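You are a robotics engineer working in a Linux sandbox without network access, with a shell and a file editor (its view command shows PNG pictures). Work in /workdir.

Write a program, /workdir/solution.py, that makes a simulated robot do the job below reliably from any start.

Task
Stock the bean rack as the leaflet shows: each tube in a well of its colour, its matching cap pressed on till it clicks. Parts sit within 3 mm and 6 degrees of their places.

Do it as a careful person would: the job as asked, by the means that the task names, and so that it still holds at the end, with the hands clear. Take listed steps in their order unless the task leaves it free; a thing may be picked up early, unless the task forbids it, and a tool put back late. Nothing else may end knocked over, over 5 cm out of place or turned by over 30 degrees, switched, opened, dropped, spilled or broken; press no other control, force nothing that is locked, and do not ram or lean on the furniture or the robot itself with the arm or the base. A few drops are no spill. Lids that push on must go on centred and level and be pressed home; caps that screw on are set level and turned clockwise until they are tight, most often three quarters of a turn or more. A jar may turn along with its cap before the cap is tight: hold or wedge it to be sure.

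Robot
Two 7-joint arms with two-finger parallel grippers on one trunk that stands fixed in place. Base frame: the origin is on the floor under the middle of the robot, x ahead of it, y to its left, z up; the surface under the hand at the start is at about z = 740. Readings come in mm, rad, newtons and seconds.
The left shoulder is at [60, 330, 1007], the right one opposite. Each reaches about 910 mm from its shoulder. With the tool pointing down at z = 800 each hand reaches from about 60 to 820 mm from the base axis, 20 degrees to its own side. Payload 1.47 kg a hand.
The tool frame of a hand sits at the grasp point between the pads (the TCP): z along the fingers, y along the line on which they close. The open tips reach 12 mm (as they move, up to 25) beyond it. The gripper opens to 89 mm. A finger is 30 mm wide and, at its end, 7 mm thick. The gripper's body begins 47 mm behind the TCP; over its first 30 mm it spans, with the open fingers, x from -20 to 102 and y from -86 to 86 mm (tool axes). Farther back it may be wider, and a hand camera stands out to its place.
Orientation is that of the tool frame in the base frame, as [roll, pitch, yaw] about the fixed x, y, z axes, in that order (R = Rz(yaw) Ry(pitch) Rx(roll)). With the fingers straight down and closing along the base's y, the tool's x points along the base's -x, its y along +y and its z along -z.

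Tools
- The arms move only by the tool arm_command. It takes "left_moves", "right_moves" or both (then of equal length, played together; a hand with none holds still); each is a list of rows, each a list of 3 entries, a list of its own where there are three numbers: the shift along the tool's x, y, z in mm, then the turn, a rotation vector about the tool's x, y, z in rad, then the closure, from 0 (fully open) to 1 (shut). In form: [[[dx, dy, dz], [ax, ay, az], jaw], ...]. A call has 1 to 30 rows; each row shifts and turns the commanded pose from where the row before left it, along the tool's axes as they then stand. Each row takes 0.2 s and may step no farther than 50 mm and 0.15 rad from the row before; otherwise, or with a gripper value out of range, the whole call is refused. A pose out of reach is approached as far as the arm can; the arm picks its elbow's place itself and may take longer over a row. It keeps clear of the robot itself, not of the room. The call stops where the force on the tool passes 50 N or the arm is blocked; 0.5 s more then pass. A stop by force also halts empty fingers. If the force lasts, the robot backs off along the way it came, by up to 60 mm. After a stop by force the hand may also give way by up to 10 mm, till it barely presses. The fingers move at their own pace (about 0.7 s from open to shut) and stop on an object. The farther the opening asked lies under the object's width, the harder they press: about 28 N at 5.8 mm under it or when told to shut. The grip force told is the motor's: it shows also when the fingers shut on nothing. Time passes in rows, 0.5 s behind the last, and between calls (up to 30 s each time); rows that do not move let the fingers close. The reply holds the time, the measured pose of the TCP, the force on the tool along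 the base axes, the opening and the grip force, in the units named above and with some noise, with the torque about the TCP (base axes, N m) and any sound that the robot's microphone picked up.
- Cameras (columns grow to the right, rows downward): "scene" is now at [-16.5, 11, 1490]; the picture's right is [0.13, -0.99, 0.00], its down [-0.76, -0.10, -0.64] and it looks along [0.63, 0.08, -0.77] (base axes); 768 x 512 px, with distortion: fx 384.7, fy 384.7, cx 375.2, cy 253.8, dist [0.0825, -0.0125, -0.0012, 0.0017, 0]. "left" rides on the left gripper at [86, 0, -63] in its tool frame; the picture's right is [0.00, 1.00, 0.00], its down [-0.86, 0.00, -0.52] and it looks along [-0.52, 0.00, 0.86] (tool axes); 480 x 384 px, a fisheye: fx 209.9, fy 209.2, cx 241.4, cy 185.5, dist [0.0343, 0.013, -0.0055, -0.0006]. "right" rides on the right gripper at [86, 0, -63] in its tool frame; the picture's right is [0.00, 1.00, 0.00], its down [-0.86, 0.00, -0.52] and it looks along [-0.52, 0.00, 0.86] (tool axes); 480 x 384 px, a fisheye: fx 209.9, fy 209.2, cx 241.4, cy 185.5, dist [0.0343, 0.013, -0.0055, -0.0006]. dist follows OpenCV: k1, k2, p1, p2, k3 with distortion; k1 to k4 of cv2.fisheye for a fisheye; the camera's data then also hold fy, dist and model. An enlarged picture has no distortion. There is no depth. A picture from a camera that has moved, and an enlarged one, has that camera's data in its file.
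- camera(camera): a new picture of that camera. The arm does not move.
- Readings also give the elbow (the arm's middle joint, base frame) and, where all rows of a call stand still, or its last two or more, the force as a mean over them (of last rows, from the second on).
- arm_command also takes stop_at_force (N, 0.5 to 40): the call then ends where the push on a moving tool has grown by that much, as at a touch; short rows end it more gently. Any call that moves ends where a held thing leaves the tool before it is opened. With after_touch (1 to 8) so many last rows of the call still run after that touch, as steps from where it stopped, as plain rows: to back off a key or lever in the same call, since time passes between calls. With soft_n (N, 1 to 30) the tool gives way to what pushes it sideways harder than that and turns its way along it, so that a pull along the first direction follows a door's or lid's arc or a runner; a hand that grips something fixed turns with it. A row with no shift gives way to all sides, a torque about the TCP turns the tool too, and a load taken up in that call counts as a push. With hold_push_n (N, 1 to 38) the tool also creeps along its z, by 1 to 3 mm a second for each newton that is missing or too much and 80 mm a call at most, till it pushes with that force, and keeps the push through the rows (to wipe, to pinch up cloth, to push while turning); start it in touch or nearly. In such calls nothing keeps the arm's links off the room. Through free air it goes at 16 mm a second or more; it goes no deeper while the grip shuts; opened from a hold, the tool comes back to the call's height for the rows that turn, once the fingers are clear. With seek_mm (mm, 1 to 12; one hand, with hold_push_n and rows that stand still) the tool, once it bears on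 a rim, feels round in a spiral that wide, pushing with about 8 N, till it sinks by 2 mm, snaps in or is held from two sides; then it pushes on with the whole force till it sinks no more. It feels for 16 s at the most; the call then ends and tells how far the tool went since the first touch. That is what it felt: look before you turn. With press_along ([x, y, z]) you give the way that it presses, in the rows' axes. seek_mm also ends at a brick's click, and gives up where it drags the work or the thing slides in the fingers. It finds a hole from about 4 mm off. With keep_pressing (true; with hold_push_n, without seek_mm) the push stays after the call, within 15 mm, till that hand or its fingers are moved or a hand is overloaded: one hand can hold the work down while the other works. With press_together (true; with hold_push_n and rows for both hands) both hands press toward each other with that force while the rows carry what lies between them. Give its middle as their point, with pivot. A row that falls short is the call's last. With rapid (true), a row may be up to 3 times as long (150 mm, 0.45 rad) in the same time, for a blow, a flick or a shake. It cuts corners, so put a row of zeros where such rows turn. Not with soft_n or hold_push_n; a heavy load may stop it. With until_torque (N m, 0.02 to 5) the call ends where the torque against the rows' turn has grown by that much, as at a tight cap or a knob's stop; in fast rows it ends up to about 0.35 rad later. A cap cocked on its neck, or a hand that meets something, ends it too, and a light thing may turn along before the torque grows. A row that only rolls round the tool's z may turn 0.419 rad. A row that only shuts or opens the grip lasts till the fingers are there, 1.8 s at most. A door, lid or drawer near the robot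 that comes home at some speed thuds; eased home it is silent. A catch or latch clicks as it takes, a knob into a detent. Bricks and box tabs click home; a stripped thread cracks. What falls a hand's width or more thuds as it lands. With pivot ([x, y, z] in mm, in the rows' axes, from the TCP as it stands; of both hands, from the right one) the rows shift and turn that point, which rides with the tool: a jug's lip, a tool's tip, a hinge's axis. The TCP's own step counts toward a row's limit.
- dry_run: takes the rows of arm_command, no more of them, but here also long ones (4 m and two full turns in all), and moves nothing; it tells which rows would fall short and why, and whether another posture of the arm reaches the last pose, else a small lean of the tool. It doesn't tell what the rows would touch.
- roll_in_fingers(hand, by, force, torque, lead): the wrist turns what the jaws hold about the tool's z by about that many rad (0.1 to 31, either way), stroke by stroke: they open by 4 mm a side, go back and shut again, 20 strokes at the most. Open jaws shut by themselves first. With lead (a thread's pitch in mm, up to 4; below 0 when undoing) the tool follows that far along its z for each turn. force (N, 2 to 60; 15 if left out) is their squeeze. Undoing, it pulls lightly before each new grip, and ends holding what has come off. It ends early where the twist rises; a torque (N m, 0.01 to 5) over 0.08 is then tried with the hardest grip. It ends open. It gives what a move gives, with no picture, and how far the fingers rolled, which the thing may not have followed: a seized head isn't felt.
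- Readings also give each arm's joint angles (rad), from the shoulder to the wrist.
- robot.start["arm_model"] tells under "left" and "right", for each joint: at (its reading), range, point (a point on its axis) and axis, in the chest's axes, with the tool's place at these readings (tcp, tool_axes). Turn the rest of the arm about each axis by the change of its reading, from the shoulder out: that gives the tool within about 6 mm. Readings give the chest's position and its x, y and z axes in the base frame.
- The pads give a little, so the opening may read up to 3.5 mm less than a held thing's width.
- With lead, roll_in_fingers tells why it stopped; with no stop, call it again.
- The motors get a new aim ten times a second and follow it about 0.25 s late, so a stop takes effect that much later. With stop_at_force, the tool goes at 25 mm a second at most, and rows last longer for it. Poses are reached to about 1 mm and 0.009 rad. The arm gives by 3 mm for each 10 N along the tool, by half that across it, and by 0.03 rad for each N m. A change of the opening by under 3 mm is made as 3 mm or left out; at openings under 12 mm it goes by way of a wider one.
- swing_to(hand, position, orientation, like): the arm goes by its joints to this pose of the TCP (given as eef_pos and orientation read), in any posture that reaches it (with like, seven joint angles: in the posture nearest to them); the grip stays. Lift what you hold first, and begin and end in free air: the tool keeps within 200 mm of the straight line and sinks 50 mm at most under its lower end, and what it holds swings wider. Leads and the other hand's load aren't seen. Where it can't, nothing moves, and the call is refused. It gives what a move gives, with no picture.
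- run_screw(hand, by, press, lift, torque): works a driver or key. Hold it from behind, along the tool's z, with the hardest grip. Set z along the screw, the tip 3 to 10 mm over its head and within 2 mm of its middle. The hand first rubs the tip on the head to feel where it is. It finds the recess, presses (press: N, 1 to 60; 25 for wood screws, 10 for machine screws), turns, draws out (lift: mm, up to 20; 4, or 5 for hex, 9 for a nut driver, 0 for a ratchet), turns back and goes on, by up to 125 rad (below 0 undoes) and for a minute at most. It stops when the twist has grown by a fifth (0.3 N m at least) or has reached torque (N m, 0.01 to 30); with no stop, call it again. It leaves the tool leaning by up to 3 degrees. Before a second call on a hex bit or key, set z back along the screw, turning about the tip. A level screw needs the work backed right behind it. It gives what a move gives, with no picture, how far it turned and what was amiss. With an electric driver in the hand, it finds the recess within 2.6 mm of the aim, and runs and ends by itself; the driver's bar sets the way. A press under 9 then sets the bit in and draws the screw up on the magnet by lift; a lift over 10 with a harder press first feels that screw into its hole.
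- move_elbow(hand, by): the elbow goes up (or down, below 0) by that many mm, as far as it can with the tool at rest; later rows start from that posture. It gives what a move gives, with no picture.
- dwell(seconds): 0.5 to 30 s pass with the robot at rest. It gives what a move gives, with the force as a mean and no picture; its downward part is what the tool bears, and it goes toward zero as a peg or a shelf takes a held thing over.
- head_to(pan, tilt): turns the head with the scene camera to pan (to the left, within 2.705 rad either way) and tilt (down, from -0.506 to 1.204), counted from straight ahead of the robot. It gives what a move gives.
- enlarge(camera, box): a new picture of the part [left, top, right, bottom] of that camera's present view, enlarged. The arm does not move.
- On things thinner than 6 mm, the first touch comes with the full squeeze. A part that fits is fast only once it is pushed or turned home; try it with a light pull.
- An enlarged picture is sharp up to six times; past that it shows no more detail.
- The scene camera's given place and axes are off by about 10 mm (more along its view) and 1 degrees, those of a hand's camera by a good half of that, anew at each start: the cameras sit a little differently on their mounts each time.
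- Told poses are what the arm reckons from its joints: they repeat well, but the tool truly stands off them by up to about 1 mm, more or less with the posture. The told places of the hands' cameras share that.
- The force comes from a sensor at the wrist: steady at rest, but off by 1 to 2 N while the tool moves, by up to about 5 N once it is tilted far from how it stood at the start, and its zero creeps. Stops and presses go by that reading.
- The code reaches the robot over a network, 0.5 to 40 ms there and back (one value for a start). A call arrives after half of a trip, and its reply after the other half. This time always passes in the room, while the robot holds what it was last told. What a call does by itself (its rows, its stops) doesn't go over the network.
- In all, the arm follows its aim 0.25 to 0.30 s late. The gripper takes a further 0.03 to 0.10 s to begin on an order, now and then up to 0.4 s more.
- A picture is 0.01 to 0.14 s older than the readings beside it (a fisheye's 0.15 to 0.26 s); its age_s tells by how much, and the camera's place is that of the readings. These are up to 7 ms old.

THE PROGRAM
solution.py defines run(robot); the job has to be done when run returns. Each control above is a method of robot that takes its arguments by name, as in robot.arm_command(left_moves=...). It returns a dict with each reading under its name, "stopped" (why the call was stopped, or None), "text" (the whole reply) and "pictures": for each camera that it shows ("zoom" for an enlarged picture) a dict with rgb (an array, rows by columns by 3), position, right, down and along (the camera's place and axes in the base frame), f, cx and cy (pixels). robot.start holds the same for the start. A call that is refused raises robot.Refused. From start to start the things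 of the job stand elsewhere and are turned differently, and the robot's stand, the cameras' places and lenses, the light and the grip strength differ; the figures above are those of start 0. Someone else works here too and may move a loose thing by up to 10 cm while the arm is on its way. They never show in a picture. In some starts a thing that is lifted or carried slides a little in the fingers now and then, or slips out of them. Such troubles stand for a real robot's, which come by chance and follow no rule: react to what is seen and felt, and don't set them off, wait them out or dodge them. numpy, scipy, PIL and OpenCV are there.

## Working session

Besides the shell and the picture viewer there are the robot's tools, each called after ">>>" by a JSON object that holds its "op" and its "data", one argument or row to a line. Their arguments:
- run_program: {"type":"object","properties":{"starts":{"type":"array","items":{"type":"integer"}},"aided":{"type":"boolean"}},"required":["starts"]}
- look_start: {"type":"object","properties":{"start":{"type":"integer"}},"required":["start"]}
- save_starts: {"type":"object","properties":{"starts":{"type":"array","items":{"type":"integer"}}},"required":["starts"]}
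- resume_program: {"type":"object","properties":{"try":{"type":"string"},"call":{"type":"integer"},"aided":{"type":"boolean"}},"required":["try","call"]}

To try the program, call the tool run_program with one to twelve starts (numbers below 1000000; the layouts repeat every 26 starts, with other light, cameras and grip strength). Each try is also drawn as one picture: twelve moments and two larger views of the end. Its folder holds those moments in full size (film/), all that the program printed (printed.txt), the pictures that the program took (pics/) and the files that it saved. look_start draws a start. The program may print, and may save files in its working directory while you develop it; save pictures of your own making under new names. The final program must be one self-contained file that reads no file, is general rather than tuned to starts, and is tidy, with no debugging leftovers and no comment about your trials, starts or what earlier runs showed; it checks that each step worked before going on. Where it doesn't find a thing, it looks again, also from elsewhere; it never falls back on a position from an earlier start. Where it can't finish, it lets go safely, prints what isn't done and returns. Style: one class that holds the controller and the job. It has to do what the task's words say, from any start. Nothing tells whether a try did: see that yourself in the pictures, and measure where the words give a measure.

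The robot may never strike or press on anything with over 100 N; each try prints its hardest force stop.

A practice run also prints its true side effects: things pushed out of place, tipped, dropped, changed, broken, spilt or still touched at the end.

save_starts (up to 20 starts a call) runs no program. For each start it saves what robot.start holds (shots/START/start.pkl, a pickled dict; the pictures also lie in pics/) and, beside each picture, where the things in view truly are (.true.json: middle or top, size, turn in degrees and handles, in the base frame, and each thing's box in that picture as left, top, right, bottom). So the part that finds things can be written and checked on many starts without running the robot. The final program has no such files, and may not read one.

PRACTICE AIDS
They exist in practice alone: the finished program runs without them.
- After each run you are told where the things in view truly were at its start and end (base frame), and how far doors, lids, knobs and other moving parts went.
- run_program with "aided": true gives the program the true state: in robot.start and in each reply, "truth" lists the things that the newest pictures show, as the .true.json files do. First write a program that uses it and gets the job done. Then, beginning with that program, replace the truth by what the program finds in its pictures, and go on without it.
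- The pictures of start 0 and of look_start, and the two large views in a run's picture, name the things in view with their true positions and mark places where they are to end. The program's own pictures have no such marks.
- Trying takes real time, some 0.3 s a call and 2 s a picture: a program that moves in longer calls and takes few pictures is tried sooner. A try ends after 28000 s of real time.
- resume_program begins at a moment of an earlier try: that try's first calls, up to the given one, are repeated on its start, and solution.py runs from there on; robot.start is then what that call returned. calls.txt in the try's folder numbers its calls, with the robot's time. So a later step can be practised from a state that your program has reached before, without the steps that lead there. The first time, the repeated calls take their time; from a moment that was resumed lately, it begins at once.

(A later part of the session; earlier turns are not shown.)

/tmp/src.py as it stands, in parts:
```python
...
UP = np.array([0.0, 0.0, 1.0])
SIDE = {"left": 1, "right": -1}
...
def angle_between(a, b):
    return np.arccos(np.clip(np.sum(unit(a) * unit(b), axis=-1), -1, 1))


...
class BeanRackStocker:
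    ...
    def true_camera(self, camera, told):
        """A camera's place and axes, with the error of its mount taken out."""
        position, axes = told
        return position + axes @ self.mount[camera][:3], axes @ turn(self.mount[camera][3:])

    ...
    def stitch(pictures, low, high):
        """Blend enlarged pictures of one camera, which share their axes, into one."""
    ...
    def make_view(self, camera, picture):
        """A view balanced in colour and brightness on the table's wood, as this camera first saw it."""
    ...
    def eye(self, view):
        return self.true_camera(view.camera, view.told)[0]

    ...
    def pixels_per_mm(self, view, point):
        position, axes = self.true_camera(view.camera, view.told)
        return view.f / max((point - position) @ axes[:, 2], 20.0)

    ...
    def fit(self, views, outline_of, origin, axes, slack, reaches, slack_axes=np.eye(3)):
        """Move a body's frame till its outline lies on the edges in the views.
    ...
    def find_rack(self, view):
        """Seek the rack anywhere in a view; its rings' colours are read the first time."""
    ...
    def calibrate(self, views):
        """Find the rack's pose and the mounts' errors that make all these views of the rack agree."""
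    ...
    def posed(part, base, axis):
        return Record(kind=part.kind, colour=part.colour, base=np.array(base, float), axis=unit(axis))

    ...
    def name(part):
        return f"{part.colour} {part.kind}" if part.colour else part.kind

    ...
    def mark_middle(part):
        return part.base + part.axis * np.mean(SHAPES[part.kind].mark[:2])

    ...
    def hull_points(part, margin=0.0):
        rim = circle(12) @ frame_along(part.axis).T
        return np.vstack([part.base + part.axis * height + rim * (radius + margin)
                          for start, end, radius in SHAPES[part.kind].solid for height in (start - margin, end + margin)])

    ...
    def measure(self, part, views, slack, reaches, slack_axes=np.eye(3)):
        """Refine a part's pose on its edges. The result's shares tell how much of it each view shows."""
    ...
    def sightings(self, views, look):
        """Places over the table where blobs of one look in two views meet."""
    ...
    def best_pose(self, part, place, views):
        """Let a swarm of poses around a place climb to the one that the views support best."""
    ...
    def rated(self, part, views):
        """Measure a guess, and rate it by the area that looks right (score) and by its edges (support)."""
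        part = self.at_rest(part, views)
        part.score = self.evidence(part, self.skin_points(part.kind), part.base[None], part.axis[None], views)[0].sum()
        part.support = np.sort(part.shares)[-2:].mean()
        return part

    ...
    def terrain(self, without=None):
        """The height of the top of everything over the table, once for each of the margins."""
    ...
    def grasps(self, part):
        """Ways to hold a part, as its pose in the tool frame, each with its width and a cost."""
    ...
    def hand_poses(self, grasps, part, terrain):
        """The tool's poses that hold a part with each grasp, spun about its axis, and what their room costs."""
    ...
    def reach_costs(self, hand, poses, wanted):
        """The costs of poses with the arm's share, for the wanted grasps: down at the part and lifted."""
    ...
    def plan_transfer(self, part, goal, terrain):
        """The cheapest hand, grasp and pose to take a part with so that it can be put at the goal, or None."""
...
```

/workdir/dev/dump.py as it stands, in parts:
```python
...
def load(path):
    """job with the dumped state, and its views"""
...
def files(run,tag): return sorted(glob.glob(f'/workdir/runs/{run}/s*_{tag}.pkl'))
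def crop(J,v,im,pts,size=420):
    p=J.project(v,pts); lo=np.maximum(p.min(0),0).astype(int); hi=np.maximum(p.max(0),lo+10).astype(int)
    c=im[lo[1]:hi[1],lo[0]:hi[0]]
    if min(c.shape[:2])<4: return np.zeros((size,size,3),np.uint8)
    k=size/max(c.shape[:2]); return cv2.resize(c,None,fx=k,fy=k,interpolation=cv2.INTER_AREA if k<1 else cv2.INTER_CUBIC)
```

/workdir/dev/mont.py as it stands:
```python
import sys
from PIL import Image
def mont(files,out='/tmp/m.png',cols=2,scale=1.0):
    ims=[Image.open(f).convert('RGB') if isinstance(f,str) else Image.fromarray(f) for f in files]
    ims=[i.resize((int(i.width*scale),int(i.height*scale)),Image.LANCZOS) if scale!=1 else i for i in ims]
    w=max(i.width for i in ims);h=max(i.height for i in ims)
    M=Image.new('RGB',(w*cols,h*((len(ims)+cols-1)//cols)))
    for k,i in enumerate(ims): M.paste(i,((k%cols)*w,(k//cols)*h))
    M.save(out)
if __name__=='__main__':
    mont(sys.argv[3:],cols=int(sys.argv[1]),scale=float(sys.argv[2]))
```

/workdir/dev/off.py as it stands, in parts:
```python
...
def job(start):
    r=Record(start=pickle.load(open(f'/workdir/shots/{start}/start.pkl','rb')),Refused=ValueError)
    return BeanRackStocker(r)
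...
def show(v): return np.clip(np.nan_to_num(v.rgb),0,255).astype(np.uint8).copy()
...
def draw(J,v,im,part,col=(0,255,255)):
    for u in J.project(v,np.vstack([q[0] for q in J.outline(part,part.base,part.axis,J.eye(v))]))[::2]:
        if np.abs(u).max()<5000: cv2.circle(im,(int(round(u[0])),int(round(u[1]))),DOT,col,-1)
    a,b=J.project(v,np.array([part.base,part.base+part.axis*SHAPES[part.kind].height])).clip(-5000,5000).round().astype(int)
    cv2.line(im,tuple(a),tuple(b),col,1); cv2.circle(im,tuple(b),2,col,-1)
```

View /tmp/m.png

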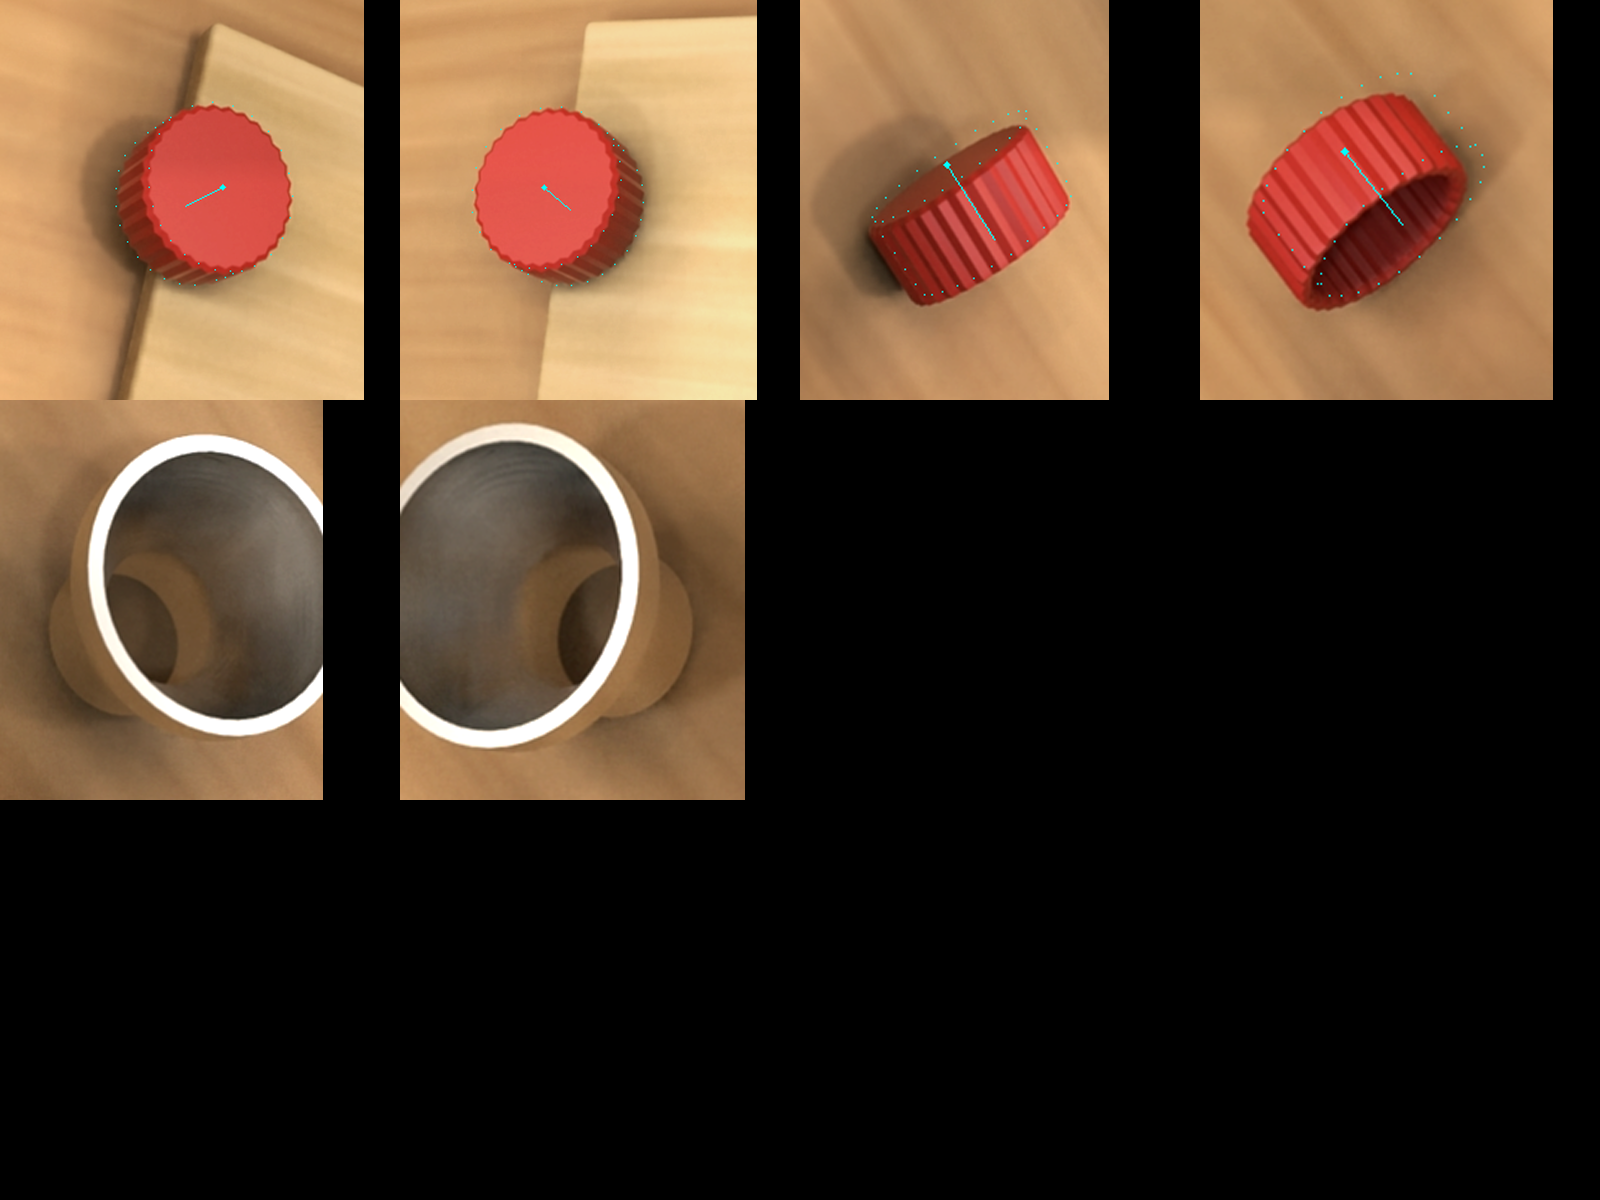

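```bash
cd /workdir/dev && cat > t9.py <<'E'
from dump import *
import re
for f in files('013_start*','inspect')+files('012_start7','inspect')[::2]+files('012_start0','inspect')[::3]:
    J,V=load(f); n=int(f.split('/s')[-1][:4]); run=f.split('/')[-2]
    l=[l for l in open(f'/workdir/runs/{run}/out.txt') if l.startswith('%4d '%n) and ' inspect ' in l][0]
    b=np.array(re.search(r'\[(.*?)\]',l).group(1).split(),float); p=min(J.loose,key=lambda p:np.linalg.norm(p.base-b))
    free=J.measure(p,V,[3,3,3,.15,.15,.15],(3,2,2))
    one=[J.measure(p,[v],[3,3,1e-3,1e-5,1e-5,.1],(3,2,2)) for v in V]
    print(run,n,J.name(p),p.base.round(),'free dz %.1f dang %.1f'%((J.mark_middle(free)-J.mark_middle(p))[2],np.degrees(angle_between(free.axis,p.axis))),'single',[(J.mark_middle(o)-J.mark_middle(p))[:2].round(1) for o in one], re.search(r'err\[.*?\]|$',l).group(0))
J,V=load(files('013_start9','fail')[0]); V=V[2:]
print(J.mount)
for place in J.sightings(V,'grey'):
    p,s=J.best_pose(Record(kind='funnel',colour=None),place,V); r=J.rated(p,V); print(place,p.base,p.axis,s,r.base,r.axis,r.shares,r.score)
r=J.rated(Record(kind='funnel',colour=None,base=np.array([384,16,740.]),axis=UP),V); print(r.base,r.axis,r.shares,r.score)
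E
python3 t9.py
```

```text
013_start30 111 red cap [ 687. -266.  755.] free dz -0.8 dang 4.7 single [array([ 0.1, -0.3]), array([0.3, 0.2])] err[-0.1  0.1  5.2]
013_start9 129 funnel [390.  11. 740.] free dz -0.3 dang 0.2 single [array([-0.2,  0.1]), array([ 0.2, -0.1])] err[ 0.5 -0.2 -0. ]
013_start9 159 funnel [390.  11. 740.] free dz -0.0 dang 0.2 single [array([-0.1, -0.1]), array([0.1, 0.1])] err[-0.1 -0.5 -0. ]
012_start7 112 red tube [680. 338. 750.] free dz 0.5 dang 0.4 single [array([ 0.1, -0.2]), array([-0.2,  0.3])] err[-0.1 -0.4  0. ]
012_start7 211 red tube [673. 566. 755.] free dz -0.8 dang 1.0 single [array([0. , 0.4]), array([-0.1, -0.4])] err[-0.4 -1.   0.3]
012_start7 271 red tube [419.  10. 740.] free dz 0.5 dang 0.9 single [array([ 0. , -0.4]), array([-0. ,  0.3])] err[-0.6 -0.9  0. ]
012_start7 359 green tube [540. 482. 750.] free dz -0.1 dang 0.5 single [array([0.2, 0.1]), array([-0.2, -0.1])] err[-0.2 -0.3 -0. ]
012_start7 463 red cap [ 692. -151.  750.] free dz -0.7 dang 2.0 single [array([-0.1,  0.2]), array([ 0.2, -0.6])] err[-1.3 -0.5  0.5]
012_start7 586 green cap [503. -60. 747.] free dz 0.0 dang 1.4 single [array([ 0. , -0.4]), array([-0.2,  0.1])] err[ 0.2 -0.2  0.1]
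012_start7 673 green tube [570. 345. 750.] free dz 0.1 dang 0.6 single [array([ 0.3, -0.1]), array([-0.3,  0. ])] err[-0.  -0.4  0. ]
012_start7 746 red tube [470.  14. 755.] free dz -1.0 dang 1.1 single [array([-0.5,  0.2]), array([ 0.5, -0.5])] err[-0.3 -0.5  0.3]
012_start7 821 blue tube [489. 323. 755.] free dz -0.8 dang 0.3 single [array([0.1, 0.3]), array([-0.3, -0.2])] err[-0.6 -0.4  0.3]
012_start7 882 blue tube [420.   9. 740.] free dz 0.5 dang 0.5 single [array([-0.1, -0.2]), array([0.1, 0.4])] err[-0.4 -0.5  0. ]
012_start7 960 green cap [421.  11. 740.] free dz -0.3 dang 1.3 single [array([ 0.2, -0. ]), array([-0.5, -0. ])] err[ 0.1 -0.2  0.5]
012_start7 1087 blue cap [ 726. -217.  750.] free dz -0.7 dang 1.5 single [array([-0.1,  0.3]), array([-0.2, -0.5])] err[-0.6 -0.8  0.5]
012_start7 1178 mister [536. 411. 750.] free dz 1.4 dang 0.7 single [array([ 0.4, -1.1]), array([-0. ,  0.4])] err[-0.4 -0.1  0. ]
012_start0 112 red tube [661. 413. 750.] free dz -0.1 dang 0.5 single [array([0.1, 0.1]), array([-0.1, -0.1])] err[ 0.  -0.2 -0. ]
012_start0 215 red tube [418. -91. 740.] free dz -1.8 dang 0.7 single [array([-1.8,  0.8]), array([ 0.1, -0.1])] err[ 0.5 -0.5 -0. ]
012_start0 354 red cap [ 513. -180.  750.] free dz -1.9 dang 3.9 single [array([-0.9,  0.7]), array([ 0.4, -1.5])] err[-0.5 -0.1  0.5]
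012_start0 502 blue cap [421. -89. 740.] free dz -2.6 dang 2.2 single [array([-1.8,  1.3]), array([ 0.2, -0.9])] 
012_start0 648 green tube [479. 418. 755.] free dz -0.4 dang 0.1 single [array([-0.1,  0. ]), array([ 0.1, -0.1])] err[-0.5  0.1  0.3]
012_start0 749 red tube [564. 207. 755.] free dz -0.8 dang 0.7 single [array([0.1, 0.5]), array([-0.2, -0.3])] err[-0.6 -0.4  0.3]
012_start0 854 blue tube [725. 441. 755.] free dz -0.7 dang 0.5 single [array([-0.2,  0.4]), array([-0.1, -0.3])] err[-0.1 -0.3  0.3]
012_start0 967 blue tube [420. -91. 740.] free dz 0.2 dang 0.3 single [array([ 0. , -0.2]), array([0. , 0.3])] err[-0.4 -0.7  0. ]
012_start0 1133 blue cap [ 573. -194.  750.] free dz -1.9 dang 5.5 single [array([-1.1,  1.5]), array([ 0.2, -1. ])] err[-0.4 -0.7  0.5]
012_start0 1358 mister [321.  22. 740.] free dz 0.9 dang 0.5 single [array([-0.1, -0.4]), array([0.3, 0.4])] err[ 0.3 -0.5  0. ]
012_start0 1569 funnel [419. -89. 740.] free dz -2.1 dang 1.3 single [array([-0.7,  0.5]), array([ 0.6, -0.5])] err[-0.1 -0.  -0. ]
{'scene': array([-1.75, -4.51, -0.92,  0.  ,  0.01,  0.01]), 'left': array([  0.69,   4.16, -12.7 ,   0.  ,   0.  ,  -0.  ]), 'right': array([ 5.2 , -1.8 , -0.12, -0.  , -0.01, -0.  ])}
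[385.72  16.48 790.63] [369.7   20.89 751.36] [ 0.39 -0.18  0.91] 397.9192861899936 [371.    19.65 748.02] [ 0.31 -0.12  0.94] [0.47 0.35] 206.33595625970418
[383.7   16.17 740.  ] [0. 0. 1.] [0.72 0.72] -284.4041332024634
```

```bash
cd /workdir/dev && head -20 ../runs/013_start30/out.txt | cut -c1-330; cat > v8.py <<'E'
from dump import *
import off; off.DOT=1
J,V=load(files('013_start30','inspect')[0]); ims=[]
V+=load(files('013_start30','take')[0])[1]
p=[p for p in J.loose if np.linalg.norm(p.base-[687,-267,750])<20][0]
for v in V:
    im=show(v); k=3; im=cv2.resize(im,None,fx=k,fy=k,interpolation=cv2.INTER_CUBIC); w=Record(**dict(v.__dict__,f=v.f*k,centre=v.centre*k+(k-1)/2))
    draw(J,w,im,p); draw(J,w,im,J.posed(p,[687,-267,750],UP),(0,0,255)); ims.append(crop(J,w,im,J.hull_points(p,8),560)); print(J.eye(v), J.pixels_per_mm(v,p.base))
mont(ims,cols=3)
E
python3 v8.py
```

```text
  64   42.4 calibrated [573.34   0.2  740.  ] -179.1 {'scene': array([  0.06,  -3.26, -15.28,  -1.37,  -4.5 ,  -7.02]), 'left': array([ 6.  ,  4.72, -6.83,  0.7 ,  0.09, -0.13]), 'right': array([-2.06,  7.78, -6.68,  1.41,  4.61, -7.02])}
  72   47.3     rack scene [-0.16  0.26] h -0.07 [0.82]
  99   67.0 survey 16 + 0 boards 2 9 cpu 21
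       green cap [ 588.7 -443.9  754.2] t0.8 sh[0.26 0.98 0.83] err[-0.2 -0.8  4.7] tt0
       red cap [ 686.2 -266.6  750. ] t0.0 sh[0.98 0.26 0.99] err[-0.8  0.4  0.5] tt0
       green cap [ 530.4 -251.7  750.9] t30.9 sh[0.4  0.74 0.83] err[-0.5 -1.3  2.1] tt32
       red cap [ 681.5 -373.2  754.1] t0.5 sh[0.32 0.97 0.86] err[-0.6 -0.2  4.6] tt0
       blue cap [ 588.  -252.4  749.7] t25.9 sh[0.45 0.62 0.98] err[-0.8 -1.7  2.3] tt26
       red cap [ 520.1 -475.4  752.5] t27.2 sh[0.12 0.93 0.85] err[-0.1 -1.2  4. ] tt29
       blue cap [ 612.4 -367.6  750. ] t0.0 sh[0.99 0.25 0.73]
       funnel [ 451.5 -343.9  740. ] t0.0 sh[0.86 0.23 0.75] err[-0.5  0.1  0. ] tt0
       mister [494.7 218.6 755.2] t90.0 sh[0.78 0.98 0.69] err[-1.3 -0.6  0.2] tt90
       blue tube [592.8 100.3 751.6] t52.7 sh[0.69 0.91 0.94] err[ 0.3 -0.6  0.3] tt53
       green tube [645.6 272.7 750. ] t0.0 sh[0.78 0.86 0.84] err[0.6 0.7 0. ] tt0
       blue tube [728.8 234.5 755.3] t90.0 sh[0.81 0.73 0.69] err[-0.2  0.5  0.3] tt90
       red tube [710.8 177.5 750. ] t0.0 sh[0.77 0.88 0.84] err[0.8 0.5 0. ] tt0
       green tube [529.6 319.2 750. ] t0.0 sh[0.8  0.83 0.78] err[-0.4  0.2  0. ] tt0
       red tube [549.8 247.3 750. ] t0.0 sh[0.78 0.77 0.81] err[-0.2  0.3  0. ] tt0
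       red tube [719.5 120.2 740. ] t0.0 sh[0.42 0.83 0.02] err[  8.5   2.2 -10. ] tt0
 111   89.3 inspect right red cap [ 686.5 -266.4  754.7] t4.4 sh[0.82 0.89] err[-0.1  0.1  5.2] tt0 moved [0.3 0.2 4.7] 16
[ 602.91 -165.74 1013.98] 3.4902857746802534
[ 620.78 -386.34 1011.19] 3.468640816376285
[ 687.93 -250.53 1006.97] 5.826100209381117
```

View /tmp/m.png

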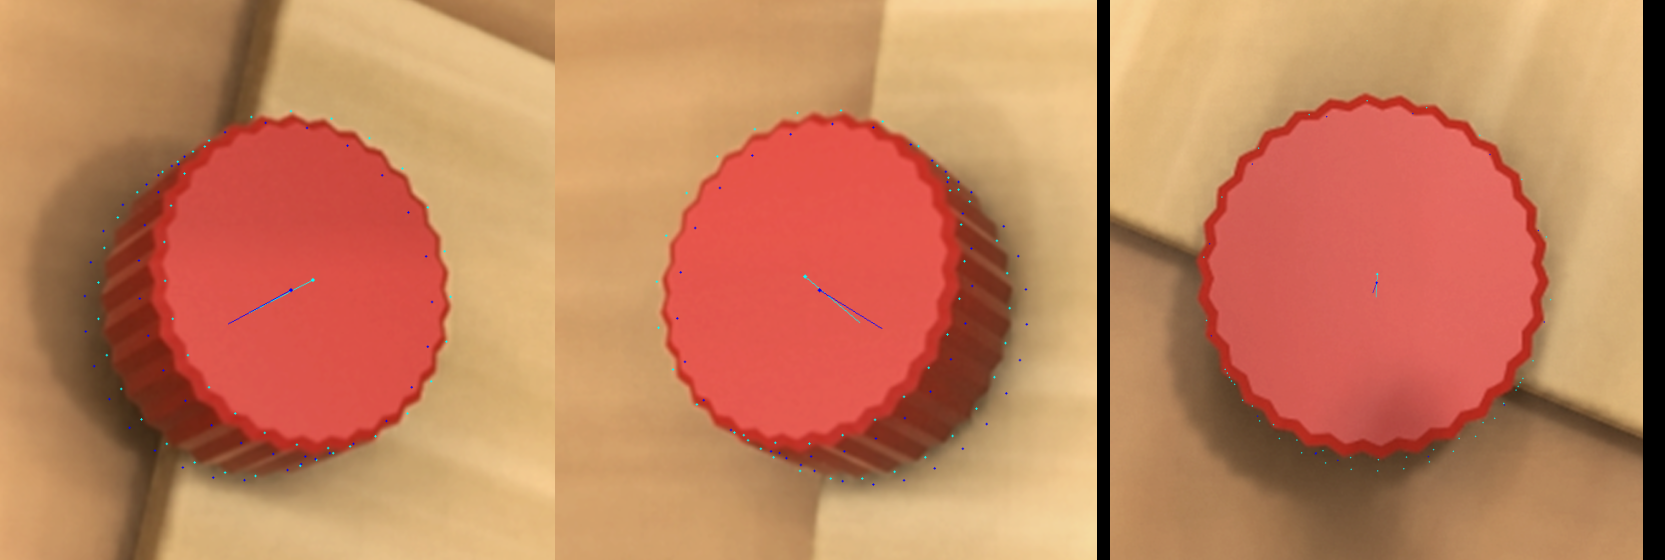

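```bash
cd /workdir/dev && grep calibrated ../runs/01[23]_start30/out.txt | cut -c1-400; ls ../runs/013_start30/pics | head -130 | grep png | tr '\n' ' '; head -70 ../runs/013_start30/calls.txt | awk '{print $1":"$4}' | tr '\n' ' '; cat ../runs/013_start30/pics/017_zoom.json
```

```text
../runs/012_start30/out.txt:  64   42.0 calibrated [573.34   0.13 740.  ] -179.1 {'scene': array([ -0.14,  -2.95, -15.51,  -1.  ,  -4.2 ,  -7.18]), 'left': array([ 5.88,  4.76, -6.72,  1.02,  0.8 , -0.09]), 'right': array([-1.7 ,  7.82, -6.69,  1.03,  3.62, -7.72])}
../runs/013_start30/out.txt:  64   42.4 calibrated [573.34   0.2  740.  ] -179.1 {'scene': array([  0.06,  -3.26, -15.28,  -1.37,  -4.5 ,  -7.02]), 'left': array([ 6.  ,  4.72, -6.83,  0.7 ,  0.09, -0.13]), 'right': array([-2.06,  7.78, -6.68,  1.41,  4.61, -7.02])}
000_left.png 000_right.png 000_scene.png 005_scene.png 007_zoom.png 008_zoom.png 009_zoom.png 010_zoom.png 011_zoom.png 012_zoom.png 014_zoom.png 016_zoom.png 020_zoom.png 021_zoom.png 022_zoom.png 023_zoom.png 026_zoom.png 027_zoom.png 028_zoom.png 029_zoom.png 033_zoom.png 034_zoom.png 035_zoom.png 036_zoom.png 039_zoom.png 040_zoom.png 041_zoom.png 042_zoom.png 047_zoom.png 048_zoom.png 049_zoom.png 050_zoom.png 054_zoom.png 055_zoom.png 056_zoom.png 057_zoom.png 060_zoom.png 061_zoom.png 062_zoom.png 063_zoom.png 067_zoom.png 068_zoom.png 069_zoom.png 070_zoom.png 074_zoom.png 075_zoom.png 076_zoom.png 077_zoom.png 078_zoom.png 079_zoom.png 081_zoom.png 085_zoom.png 086_zoom.png 087_zoom.png 088_zoom.png 091_zoom.png 092_zoom.png 093_zoom.png 094_zoom.png 099_zoom.png 100_zoom.png 101_zoom.png 102_zoom.png 106_zoom.png 107_zoom.png 1:swing_to 2:swing_to 3:head_to 4:camera 5:dwell 6:enlarge 7:enlarge 8:enlarge 9:enlarge 10:enlarge 11:enlarge 12:dwell 13:enlarge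 14:dwell 15:enlarge 16:swing_to 17:dwell 18:enlarge 19:enlarge 20:enlarge 21:enlarge 22:swing_to 23:dwell 24:enlarge 25:enlarge 26:enlarge 27:enlarge 28:swing_to 29:dwell 30:enlarge 31:enlarge 32:enlarge 33:enlarge 34:swing_to 35:dwell 36:enlarge 37:enlarge 38:enlarge 39:enlarge 40:swing_to 41:swing_to 42:dwell 43:enlarge 44:enlarge 45:enlarge 46:enlarge 47:swing_to 48:dwell 49:enlarge 50:enlarge 51:enlarge 52:enlarge 53:swing_to 54:dwell 55:enlarge 56:enlarge 57:enlarge 58:enlarge 59:swing_to 60:dwell 61:enlarge 62:enlarge 63:enlarge 64:enlarge 65:swing_to 66:dwell 67:enlarge 68:enlarge 69:enlarge 70:enlarge cat: ../runs/013_start30/pics/017_zoom.json: No such file or directory
```

```bash
cd /workdir/dev && cat > cal.py <<'E'
from dump import *
def pic(path):
    d=json.load(open(path[:-4]+'.json')); d={k:(np.array(v) if isinstance(v,list) and k!='things' else v) for k,v in d.items()}
    d['rgb']=cv2.imread(path)[...,::-1].copy(); return d
def groups(run):
    fs=sorted(glob.glob(f'/workdir/runs/{run}/pics/*_zoom.png'),key=lambda f:int(f.split('/')[-1].split('_')[0])); G=[]
    for f in fs:
        n=int(f.split('/')[-1].split('_')[0])
        if G and n==G[-1][-1][0]+1: G[-1].append((n,f))
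        else: G.append([(n,f)])
    return G
def view(J,camera,g):
    P=[pic(f) for _,f in g]
    low=np.min([-np.array([p['cx'],p['cy']])/p['f'] for p in P],0); high=np.max([(np.array(p['rgb'].shape[1::-1])-[p['cx'],p['cy']])/p['f'] for p in P],0)
    return J.make_view(camera,P[0] if len(P)==1 else J.stitch(P,low,high))
def calviews(run):
    J=job(0); G=groups(run); J.find_rack(view(J,'scene',G[0]))
    return J,[view(J,c,g) for c,g in zip(['scene']+['left']*4+['right']*4,G[2:11])],G
if __name__=='__main__':
  for run in sys.argv[1:]:
    J,V,G=calviews(run); J.calibrate(V); print(run,{c:(m*[1,1,1,1e3,1e3,1e3]).round(1) for c,m in J.mount.items()})
    for v in V:
        o,a,sh=J.fit([v],J.ring_outline,J.rack.origin,J.rack.axes,[30,30,30,.05,.05,.08],(3,2,1.2,1))
        p,R=J.true_camera(v.camera,v.told)
        print(v.camera,'eye',J.eye(v).round(),'d(cam)',(o-J.rack.origin)@R,'rot',Rotation.from_matrix(a@J.rack.axes.T).as_rotvec()*1e3,sh,'at',((J.rack.origin-p)@R).round(),round(v.f))
E
python3 cal.py 013_start30 013_start3 013_start9; cat ../runs/013_start30/pics/020_zoom.json | tr -d ' \n' | cut -c1-600
```

```text
013_start30 {'scene': array([  0. ,  -3.3, -15.3,  -1.4,  -4.4,  -6.9]), 'left': array([ 6. ,  4.7, -6.8,  0.8,  0.1,  0.1]), 'right': array([-2. ,  7.8, -6.7,  1.5,  4.4, -6.9])}
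scene eye [ -22.    0. 1505.] d(cam) [-0.02 -0.1   3.32] rot [ 1.55 -6.41 -0.84] [0.95] at [  5.  47. 969.] 1735
left eye [ 511.  125. 1069.] d(cam) [-0.9   0.03 -1.19] rot [23.07 -1.67  1.25] [0.78] at [ -19. -112.  339.] 971
left eye [ 473.   -7. 1010.] d(cam) [-0.35 -0.11  0.22] rot [ 2.6  -2.15  0.31] [0.79] at [ -3. -78. 277.] 819
left eye [ 473. -108. 1038.] d(cam) [ 0.1  -0.41  0.25] rot [-3.01 -2.18  0.6 ] [0.77] at [  -1. -105.  315.] 906
left eye [ 516.  119. 1125.] d(cam) [-0.31  0.58 -0.37] rot [26.02  2.15  0.12] [0.67] at [ -16. -113.  390.] 1195
right eye [ 509. -133. 1067.] d(cam) [ 0.41 -0.43 -0.23] rot [-9.19  2.02  1.1 ] [0.79] at [   9. -111.  341.] 971
right eye [ 480.  -10. 1012.] d(cam) [ 0.95 -0.59 -0.04] rot [-9.3  -7.49 -2.64] [0.76] at [ -5. -85. 275.] 809
right eye [ 478.  104. 1037.] d(cam) [ 0.6   1.16 -0.89] rot [14.14 -8.43  2.39] [0.78] at [  -1. -113.  308.] 909
right eye [ 515. -142. 1118.] d(cam) [-0.18 -0.1   0.35] rot [-11.93  -3.07  -0.13] [0.78] at [   6. -118.  390.] 1204
013_start3 {'scene': array([-1.3, -8.4,  7.3, 12.6, 11.6,  5.6]), 'left': array([-0. ,  9.3,  8.5, -4.4,  2.4, -0. ]), 'right': array([-2.1,  4.3, 14.1, -4.5, -7.7,  3.9])}
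scene eye [  -3.    1. 1492.] d(cam) [-0.24 -0.09  0.94] rot [ 5.15 -2.73  1.65] [1.] at [ -21.  -19. 1021.] 1951
left eye [ 593.  145. 1054.] d(cam) [ 0.42 -0.26  0.18] rot [ 2.81 -6.03  1.54] [0.85] at [  14. -131.  329.] 965
left eye [563.  27. 996.] d(cam) [-0.05 -0.3  -0.2 ] rot [-0.68 -0.91 -0.88] [0.86] at [   0. -112.  262.] 825
left eye [ 572.  -79. 1028.] d(cam) [-0.44  0.22 -0.53] rot [-8.18 -2.42 -0.72] [0.87] at [ -23. -123.  298.] 901
left eye [ 595.  151. 1107.] d(cam) [-0.1  -0.05  0.18] rot [2.38 0.71 0.29] [0.74] at [  -9. -148.  375.] 1194
right eye [ 597.  -98. 1049.] d(cam) [ 0.53  0.56 -0.6 ] rot [-9.41  2.06 -1.41] [0.91] at [   5. -139.  310.] 968
right eye [572.  13. 991.] d(cam) [ 0.06 -0.02 -0.06] rot [ 0.08 -3.   -1.33] [0.9] at [ 25. -97. 258.] 808
right eye [ 576.  105. 1026.] d(cam) [ 0.12 -0.66  0.15] rot [ 3.08 -4.55  0.3 ] [0.89] at [  23. -101.  304.] 899
right eye [ 589. -109. 1096.] d(cam) [ 0.1   0.3  -0.14] rot [-12.21   2.79  -1.12] [0.83] at [  35. -135.  362.] 1204
013_start9 {'scene': array([-1.8, -4.5, -0.9,  0.8, 13.2,  9.9]), 'left': array([  0.7,   4.2, -12.7,   1.8,   2.6,  -0.8]), 'right': array([ 5.1, -1.8, -0.1, -2.9, -6.8, -1.4])}
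scene eye [ -12.    2. 1495.] d(cam) [-0.22 -0.08  0.68] rot [ 5.15 -3.46  2.17] [0.98] at [ 23.  21. 978.] 1818
left eye [ 540.  113. 1071.] d(cam) [ 0.13 -0.46 -0.27] rot [ 4.25 -2.08 -0.7 ] [0.77] at [  -2. -108.  353.] 973
left eye [ 508.  -24. 1017.] d(cam) [ 0.06 -0.36 -0.15] rot [ 1.37 -0.64 -1.38] [0.7] at [ 10. -89. 281.] 821
left eye [ 501. -130. 1041.] d(cam) [-0.53  0.5  -0.33] rot [-15.     0.51  -0.62] [0.75] at [  -4. -116.  313.] 902
left eye [ 543.  108. 1127.] d(cam) [-0.11  0.06  0.27] rot [ 5.74 -1.92 -0.95] [0.73] at [  -1. -123.  399.] 1204
right eye [ 542. -158. 1055.] d(cam) [ 0.91  0.11 -0.78] rot [-14.43   2.89   0.71] [0.81] at [  13. -116.  324.] 962
right eye [ 523.  -31. 1007.] d(cam) [0.05 0.15 0.14] rot [-1.21 -0.41 -0.18] [0.75] at [  5. -73. 270.] 811
right eye [ 516.   88. 1028.] d(cam) [-0.29 -0.57  0.17] rot [ 2.71 -0.16  0.35] [0.82] at [ -4. -96. 312.] 907
right eye [ 544. -163. 1108.] d(cam) [ 0.26  0.59 -0.42] rot [-19.15   2.06  -0.08] [0.8] at [  18. -109.  379.] 1204
{"position":[511.0,127.8,1058.8],"right":[0.5847,-0.6875,0.4307],"down":[-0.8096,-0.4606,0.3639],"along":[-0.0518,-0.5615,-0.8259],"f":963.0,"cx":511.9,"cy":837.3,"age_s":0.163}
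```

```bash
cd /workdir/dev && sed -n '/===== cap 2 try 0/,/===== cap 2 try 1/p' ../runs/012_start11/out.txt | grep -E "take (left|right)|inspect" | cut -c1-170; cat > t10.py <<'E'
from dump import *
f=[f for f in files('012_start11','fail') if '0796' in f][0]; J,_=load(f)
print(J.leaflet.corners.round(), J.rack.origin)
seat=J.seat('cap',2); print(seat.base); G=J.grasps(seat); T=J.terrain()
P=J.hand_poses(G,seat,T); leans=np.degrees([np.arctan2(g.axis[0],-g.axis[2]) for g in G]).round()
for h in SIDE:
    c=J.reach_costs(h,P,np.ones(len(G),bool))
    print(h,{int(l):(int((leans==l).sum()),int((P.grades[leans==l]>0).sum()),int(np.isfinite(c[leans==l]).sum()),c[leans==l].min().round(1)) for l in np.unique(leans) if abs(l)<60})
print(P.lifts.max(1)[:40])
E
python3 t10.py
```

```text
 670  944.0 inspect right green cap [ 659.9 -331.3  750. ] t0.0 sh[0.95 0.88] err[-0.1  0.7  0.5] tt0 moved [ 0.3 -0.3 -0. ] 9
 670  944.0 take right cost 0.9 lean 0 tilt 0 grade 4 lift 39 base [ 0.   0.  26.9] -> [430.   0. 740.] [0. 0. 1.]
 700  990.2 inspect left green cap [430.3   1.4 740. ] t0.0 sh[0.95 0.95] err[-0.7  0.4  0.5] tt0 moved [ 0.3  1.4 -0. ] 9
 700  990.2 take left cost 0.9 lean 0 tilt 0 grade 4 lift 39 base [ 0.   0.  26.9] -> [430.   0. 740.] [0. 0. 1.]
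 727 1032.8 inspect left green cap [432.2  -1.8 740. ] t0.0 sh[0.95 0.94] err[0.2 0.2 0.5] tt0 moved [ 2.2 -1.8 -0. ] 9
 727 1032.8 take left cost 0.9 lean 0 tilt 0 grade 4 lift 39 base [ 0.   0.  26.9] -> [430.   0. 740.] [0. 0. 1.]
 754 1072.3 inspect left green cap [430.4  -0.  740. ] t0.0 sh[0.93 0.92] err[-0.6 -0.   0.5] tt0 moved [ 0.4 -0.  -0. ] 9
 754 1072.3 take left cost 0.9 lean 0 tilt 0 grade 4 lift 39 base [ 0.   0.  26.9] -> [430.   0. 740.] [0. 0. 1.]
 781 1111.8 inspect left green cap [430.   -0.2 740. ] t0.0 sh[0.94 0.88] err[-0.  -0.2  0.5] tt0 moved [-0.  -0.2 -0. ] 9
 781 1111.8 take left cost 0.9 lean 0 tilt 0 grade 4 lift 39 base [ 0.   0.  26.9] -> [430.   0. 740.] [0. 0. 1.]
[[ 838.  250.  742.]
 [ 827. -173.  742.]
 [ 987.  245. 1005.]
 [ 975. -177. 1005.]] [705.48  34.23 740.  ]
[732.74   6.53 854.5 ]
left {-55: (14, 20, 0, np.float64(inf)), -45: (13, 35, 1, np.float64(5.9)), -32: (13, 98, 25, np.float64(2.5)), -20: (14, 160, 31, np.float64(1.4)), -10: (14, 201, 0, np.float64(inf)), 0: (14, 252, 0, np.float64(inf)), 10: (14, 201, 0, np.float64(inf)), 20: (14, 160, 31, np.float64(1.2)), 32: (13, 111, 33, np.float64(2.4)), 45: (13, 61, 19, np.float64(2.8)), 55: (14, 39, 10, np.float64(3.6))}
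right {-55: (14, 20, 14, np.float64(3.6)), -45: (13, 35, 25, np.float64(2.9)), -32: (13, 98, 25, np.float64(1.5)), -20: (14, 160, 27, np.float64(1.5)), -10: (14, 201, 0, np.float64(inf)), 0: (14, 252, 0, np.float64(inf)), 10: (14, 201, 0, np.float64(inf)), 20: (14, 160, 27, np.float64(1.2)), 32: (13, 111, 25, np.float64(1.4)), 45: (13, 61, 25, np.float64(2.9)), 55: (14, 39, 19, np.float64(3.6))}
[43.8  43.8  45.48 43.8  43.8  48.98 44.73 43.8  43.8  55.98 51.73 47.48 43.8  43.8  43.8  43.8  48.24 43.99 43.8  51.68 47.43 43.8  43.8  58.58 54.33 50.08 45.83 43.8
 43.8  43.8  48.24 43.99 43.8  51.68 47.43 43.8  43.8  58.58 54.33 50.08]
```

```bash
cd /workdir/dev && cat > t10.py <<'E'
from dump import *
J,_=load('/workdir/runs/012_start11/s0700_inspect.pkl')
seat=J.seat('cap',2); part=[p for p in J.loose if np.linalg.norm(p.base-[430,0,740])<9][0]
G=J.grasps(part); T=J.terrain(without=part)
take,put=J.hand_poses(G,part,T),J.hand_poses(G,seat,T)
for i,g in enumerate(G):
    l=np.degrees(np.arctan2(g.axis[0],-g.axis[2])).round()
    if l in (20,32): print(l,g.base,round(g.cost,2),take.costs[i].min().round(2),put.costs[i].min().round(2),(put.grades[i]>0).sum(),[J.reach_costs(h,put,np.arange(len(G))==i).min().round(1) for h in SIDE])
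print(J.plan_transfer(part,seat,T))
E
python3 t10.py
```

```text
20.0 [ 0.    0.   27.36] 1.2 inf 0.8 10 [np.float64(1.7), np.float64(1.9)]
20.0 [-1.45  0.   31.35] 2.13 inf 0.8 11 [np.float64(1.7), np.float64(1.9)]
20.0 [ 0.    0.   21.86] 0.0 inf 0.8 10 [np.float64(1.7), np.float64(1.9)]
20.0 [-1.45  0.   25.85] 0.8 inf 0.8 11 [np.float64(1.7), np.float64(2.0)]
20.0 [-2.91  0.   29.85] 1.73 inf 0.8 13 [np.float64(1.8), np.float64(1.2)]
20.0 [ 0.    0.   18.36] 0.0 inf 0.8 10 [np.float64(2.7), np.float64(2.3)]
20.0 [-1.45  0.   22.35] 0.0 inf 0.8 10 [np.float64(2.1), np.float64(1.3)]
20.0 [-2.91  0.   26.35] 0.93 inf 0.8 13 [np.float64(2.1), np.float64(1.3)]
20.0 [-4.36  0.   30.34] 1.87 inf 0.8 14 [np.float64(1.8), np.float64(1.3)]
20.0 [ 0.    0.   11.36] 0.0 inf 0.8 10 [np.float64(1.8), np.float64(2.3)]
20.0 [-1.45  0.   15.35] 0.0 inf 0.8 10 [np.float64(1.8), np.float64(1.3)]
20.0 [-2.91  0.   19.35] 0.0 inf 0.8 12 [np.float64(1.8), np.float64(1.3)]
20.0 [-4.36  0.   23.34] 0.13 inf 0.8 13 [np.float64(1.2), np.float64(1.3)]
20.0 [-5.81  0.   27.33] 1.2 inf 0.8 13 [np.float64(1.2), np.float64(1.3)]
32.0 [ 0.    0.   27.36] 1.33 inf 2.28 6 [np.float64(2.5), np.float64(2.5)]
32.0 [ 0.    0.   21.86] 0.0 inf 2.28 6 [np.float64(2.5), np.float64(2.5)]
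32.0 [-2.25  0.   25.46] 0.8 inf 2.28 8 [np.float64(2.5), np.float64(2.5)]
32.0 [-4.5   0.   29.07] 1.73 inf 2.28 10 [np.float64(2.4), np.float64(2.4)]
32.0 [ 0.    0.   18.36] 0.0 inf 2.28 6 [np.float64(3.5), np.float64(2.6)]
32.0 [-2.25  0.   21.96] 0.0 inf 1.28 7 [np.float64(2.5), np.float64(2.6)]
32.0 [-4.5   0.   25.57] 0.8 inf 1.28 10 [np.float64(2.5), np.float64(2.4)]
32.0 [-6.76  0.   29.17] 1.73 inf 1.28 11 [np.float64(2.4), np.float64(2.4)]
32.0 [ 0.    0.   11.36] 0.0 inf 1.28 6 [np.float64(2.5), np.float64(2.6)]
32.0 [-2.25  0.   14.96] 0.0 inf 1.28 7 [np.float64(2.5), np.float64(2.6)]
32.0 [-4.5   0.   18.57] 0.0 inf 1.28 10 [np.float64(2.5), np.float64(2.4)]
32.0 [-6.76  0.   22.17] 0.0 inf 1.28 11 [np.float64(2.4), np.float64(2.4)]
32.0 [-9.01  0.   25.78] 0.8 inf 1.28 13 [np.float64(2.4), np.float64(1.4)]
None
```

```bash
cd /workdir/runs && grep -B5 "FAIL tube 7" 012_start0/out.txt | cut -c1-220; grep -B5 "FAIL tube 3" 012_start7/out.txt | cut -c1-220;  grep -B7 "FAIL tube 3" 012_start11/out.txt | cut -c1-220; grep -B4 -A7 "FAIL cap 0" 012_start11/out.txt | cut -c1-220; sed -n '/===== mister 4 try 0/,/===== funnel 8 try 0/p' 012_start11/out.txt | grep -E "take (left|right)|inspect|tap|!" | cut -c1-170;  grep -B3 -A3 "slipped out" 012_start11/out.txt | cut -c1-200; awk '$1>=2335 && $1<=2345' 012_start11/calls.txt | cut -c1-150
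```

```text
 841 1203.4     seen_at red tube [553.2  62.5 750.2] t0.0 sh[0.95] err[1.3 0.5 0.2] tt0 dtool [-0.22  0.09 -0.23] dang 0.0
 841 1203.4 ===== tube 7 try 0 cpu 133
 854 1217.9 inspect left blue tube [724.8 440.9 755.3] t90.0 sh[0.95 0.91] err[-0.1 -0.3  0.3] tt90 moved [-0.6 -0.1 -0. ] 6
 854 1217.9 take left cost 0.5 lean -90 tilt 0 grade 4 lift 39 base [28.   0.  11.8] -> [469. -90. 755.] [-1.  0.  0.]
 858 1227.4     take blue tube [724.7 440.3 755.3] t90.0 sh[0.92] err[-0.3 -0.8  0.3] tt90 dtool [0.58 0.04 0.03] dang 0.1
 861 1231.4 FAIL tube 7 the fingers met something on their way to the blue tube
 143  247.8     seen_at red tube [635.7  74.7 768.3] t0.1 sh[0.83] err[-0.3 -0.3  0.3] tt0 dtool [ 0.1  -0.03 -0.28] dang 0.1
 143  247.8 ===== tube 3 try 0 cpu 72
 155  259.3 inspect left red tube [636.5 536.6 755.3] t90.0 sh[0.97 0.95] err[-0.6 -0.5  0.3] tt90 moved [-0.1 -0.9 -0. ] 15
 155  259.3 take left cost 0.3 lean 90 tilt 0 grade 4 lift 134 base [-84.    0.   18.8] -> [469.  10. 755.] [-1.  0.  0.]
 159  266.9     take red tube [636.7 536.9 755.3] t90.0 sh[0.92] err[-0.5 -0.3  0.3] tt90 dtool [0.26 0.23 0.01] dang 0.2
 162  277.4 FAIL tube 3 the fingers met something on their way to the red tube
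 153  258.7 inspect left red tube [685.9 344.8 750. ] t0.0 sh[0.78 0.83] err[-0.1 -0.2  0. ] tt0 moved [-0.8 -1.1 -0. ] 15
 153  258.7 take left cost 0.9 lean 20 tilt 20 grade 4 lift 52 base [-23.9   0.   88.1] -> [729. -48. 768.] [0. 0. 1.]
 157  266.8     take red tube [685.1 344.9 750. ] t0.0 sh[0.5] err[-0.9 -0.1  0. ] tt0 dtool [-0.7  -0.08 -0.26] dang 0.0
 164  278.2    held [-24.24   0.    88.12] w 29.7
 167  281.8     measure_held red tube [728.8 -48.4 874.9] t0.3 sh[0.86] err[-1.4  0.7 -0.1] tt1 dtool [ 0.15  0.34 -0.07] dang 0.1
 169  283.3     rack left [1.61 0.51] h 0.39 [0.73]
 176  289.5     measure_held red tube [731.2 -47.4 804. ] t0.5 sh[0.84] err[-1.2  0.7 -0. ] tt1 dtool [ 0.03  0.06 -0.04] dang 0.2
 176  289.5 FAIL tube 3 the rack is no longer where it was
 359  534.0 ===== cap 0 try 0 cpu 107
 372  550.0 inspect right red cap [ 681.9 -261.2  750. ] t0.0 sh[0.9  0.66] err[-0.1  0.8  0.5] tt0 moved [-0.1 -0.  -0. ] 12
 372  550.0 take right cost 0.9 lean 0 tilt 0 grade 4 lift 40 base [ 0.   0.  26.9] -> [430.   0. 740.] [0. 0. 1.]
 376  557.3     take red cap [ 680.5 -261.4  750. ] t0.0 sh[0.7] err[-1.5  0.6  0.5] tt0 dtool [-1.41  0.11 -0.01] dang 0.0
 381  566.1 FAIL cap 0 the fingers did not close on the red cap
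Setback: the fingers did not close on the red cap
 390  573.8     rack scene [ 0.07 -0.5 ] h -0.06 [0.94]
 417  601.3 survey 12 + 4 boards 2 9 cpu 126
 417  601.3 ===== cap 0 try 1 cpu 126
 429  628.3 inspect right red cap [ 648.4 -183.2  750. ] t0.0 sh[0.84 0.62] err[0.4 0.8 0.5] tt0 moved [-0.5 -0.4 -0. ] 12
 429  628.3 take right cost 1.1 lean 0 tilt 0 grade 4 lift 48 base [ 0.   0.  26.9] -> [430.   0. 740.] [0. 0. 1.]
 433  634.9     take red cap [ 647.8 -183.   750. ] t0.0 sh[0.61] err[-0.2  1.   0.5] tt0 dtool [-0.28 -0.57 -0.03] dang 0.0
2125 3057.4 inspect left mister [543.  377.6 755.2] t90.0 sh[0.73 0.95] err[-1.  -0.2  0.2] tt90 moved [-0.5 -1.9 -0. ] 3
2125 3057.4 take left cost 0.3 lean -90 tilt 0 grade 4 lift 39 base [80.   0.  19.1] -> [446. -90. 755.] [-1.  0.  0.]
2152 3100.6 inspect left mister [446.5 -95.8 755.2] t90.0 sh[0.78 0.94] err[-1.5  0.   0.2] tt90 moved [ 0.5 -5.8 -0. ] 3
2152 3100.6 take left cost 5.2 lean -45 tilt 45 grade 4 lift 39 base [20.7  0.  43. ] -> [400. -90. 740.] [0. 0. 1.]
2181 3144.7 inspect left mister [400.1 -89.5 740. ] t0.0 sh[0.8  0.97] err[0.1 0.5 0. ] tt0 moved [0.1 0.5 0. ] 3
2181 3144.7 take left cost 0.4 lean 0 tilt 0 grade 4 lift 39 base [ 0.   0.  88.6] -> [682. 143. 750.] [0. 0. 1.]
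2207 3182.2     tap mister from [0.47 0.23] at [-0.18  0.21 17.63] tool [-0.27  0.05] True [-0.3, 1.2, -0.5] [-0.12, 0.02, -0.01]
2214 3190.2     tap mister from [ 1.37 -0.77] at [ 0.82 -0.29 18.93] tool [ 0.67 -0.56] True [-0.3, 0.9, -0.7] [-0.06, 0.03, -0.02]
2221 3198.3     tap mister from [-0.98 -1.59] at [-0.41 -0.55 18.53] tool [0.27 0.64] True [0.3, 2.2, -0.7] [-0.12, -0.02, -0.01]
2228 3206.7     tap mister from [-0.43  1.63] at [-0.48  1.41 16.93] tool [-1.46 -0.29] True [-0.3, 0.9, -0.9] [-0.15, -0.04, -0.02]
2234 3214.8     tap mister from [0.92 0.61] at [ 0.72  0.81 18.73] tool [-0.33 -1.03] True [-0.5, 1.1, -0.5] [-0.17, 0.02, -0.02]
2241 3223.4     tap mister from [-2.03 -0.17] at [-1.28  0.61 16.73] tool [-1.17  0.8 ] True [-0.3, 0.9, -0.8] [-0.04, -0.1, 0.0]
2248 3231.1     tap mister from [-0.33 -2.57] at [ 0.27 -2.57 19.73] tool [2.35 1.06] True [-0.2, 0.8, -0.1] [-0.11, -0.07, -0.01]
2255 3239.0     tap mister from [-2.23 -2.37] at [-2.23 -2.17 19.63] tool [0.75 3.02] True [-0.2, 0.8, 0.0] [-0.14, -0.04, 0.0]
2262 3247.0     tap mister from [ 0.37 -1.57] at [ 0.17 -1.47 19.43] tool [1.35 0.59] True [-0.2, 1.0, 0.6] [-0.19, -0.07, 0.0]
2269 3255.3     tap mister from [-2.03 -0.87] at [-1.38 -0.09 18.23] tool [-0.61  1.24] True [0.0, 1.2, 0.2] [-0.07, -0.06, -0.01]
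2279 3265.3     tap mister from [0.15 0.18] at [-0.1   0.35 17.35] tool [-0.35 -0.09] True [0.0, 0.5, -0.7] [-0.09, -0.01, -0.01]
2286 3273.2     tap mister from [ 0.05 -0.42] at [ 0.2  -0.35 18.05] tool [0.4 0. ] True [-0.5, 1.3, -0.1] [-0.14, -0.08, -0.01]
2290 3279.4     tap mister from [-1.15 -0.72] at [-0.7  -0.15 11.55] tool [-0.22  0.68] False [-0.1, 1.0, -0.8] [-0.15, -0.03, -0.01]
2291 3282.4     tap mister from [-0.7  -0.15] at [-0.5  -0.25  2.15] tool [-0.04  0.56] True [-0.4, 1.1, 0.2] [-0.08, -0.03, 0.0]
Setback: the funnel cannot be put down as it is held
2343 3339.5     rack scene [0.56 0.76] h 0.03 [0.97]
2365 3365.0    ! swing_to stopped (right hand): the held thing left the tool; the commanded pose is now the measured one []
Setback: the funnel slipped out of the fingers
2373 3368.9     rack scene [0.07 0.02] h -0.02 [0.95]
2452 3459.0 survey 1 + 14 boards 2 9 cpu 378
2452 3459.0 ===== funnel 8 try 2 cpu 378
2335 3335.8 s enlarge
2336 3338.3 s swing_to
2337 3339.5 s dwell
2338 3339.7 s enlarge
2339 3340.0 s enlarge
2340 3340.3 s enlarge
2341 3340.6 s enlarge
2342 3340.8 s enlarge
2343 3341.1 s enlarge
2344 3342.7 s dwell
2345 3342.8 s enlarge
```

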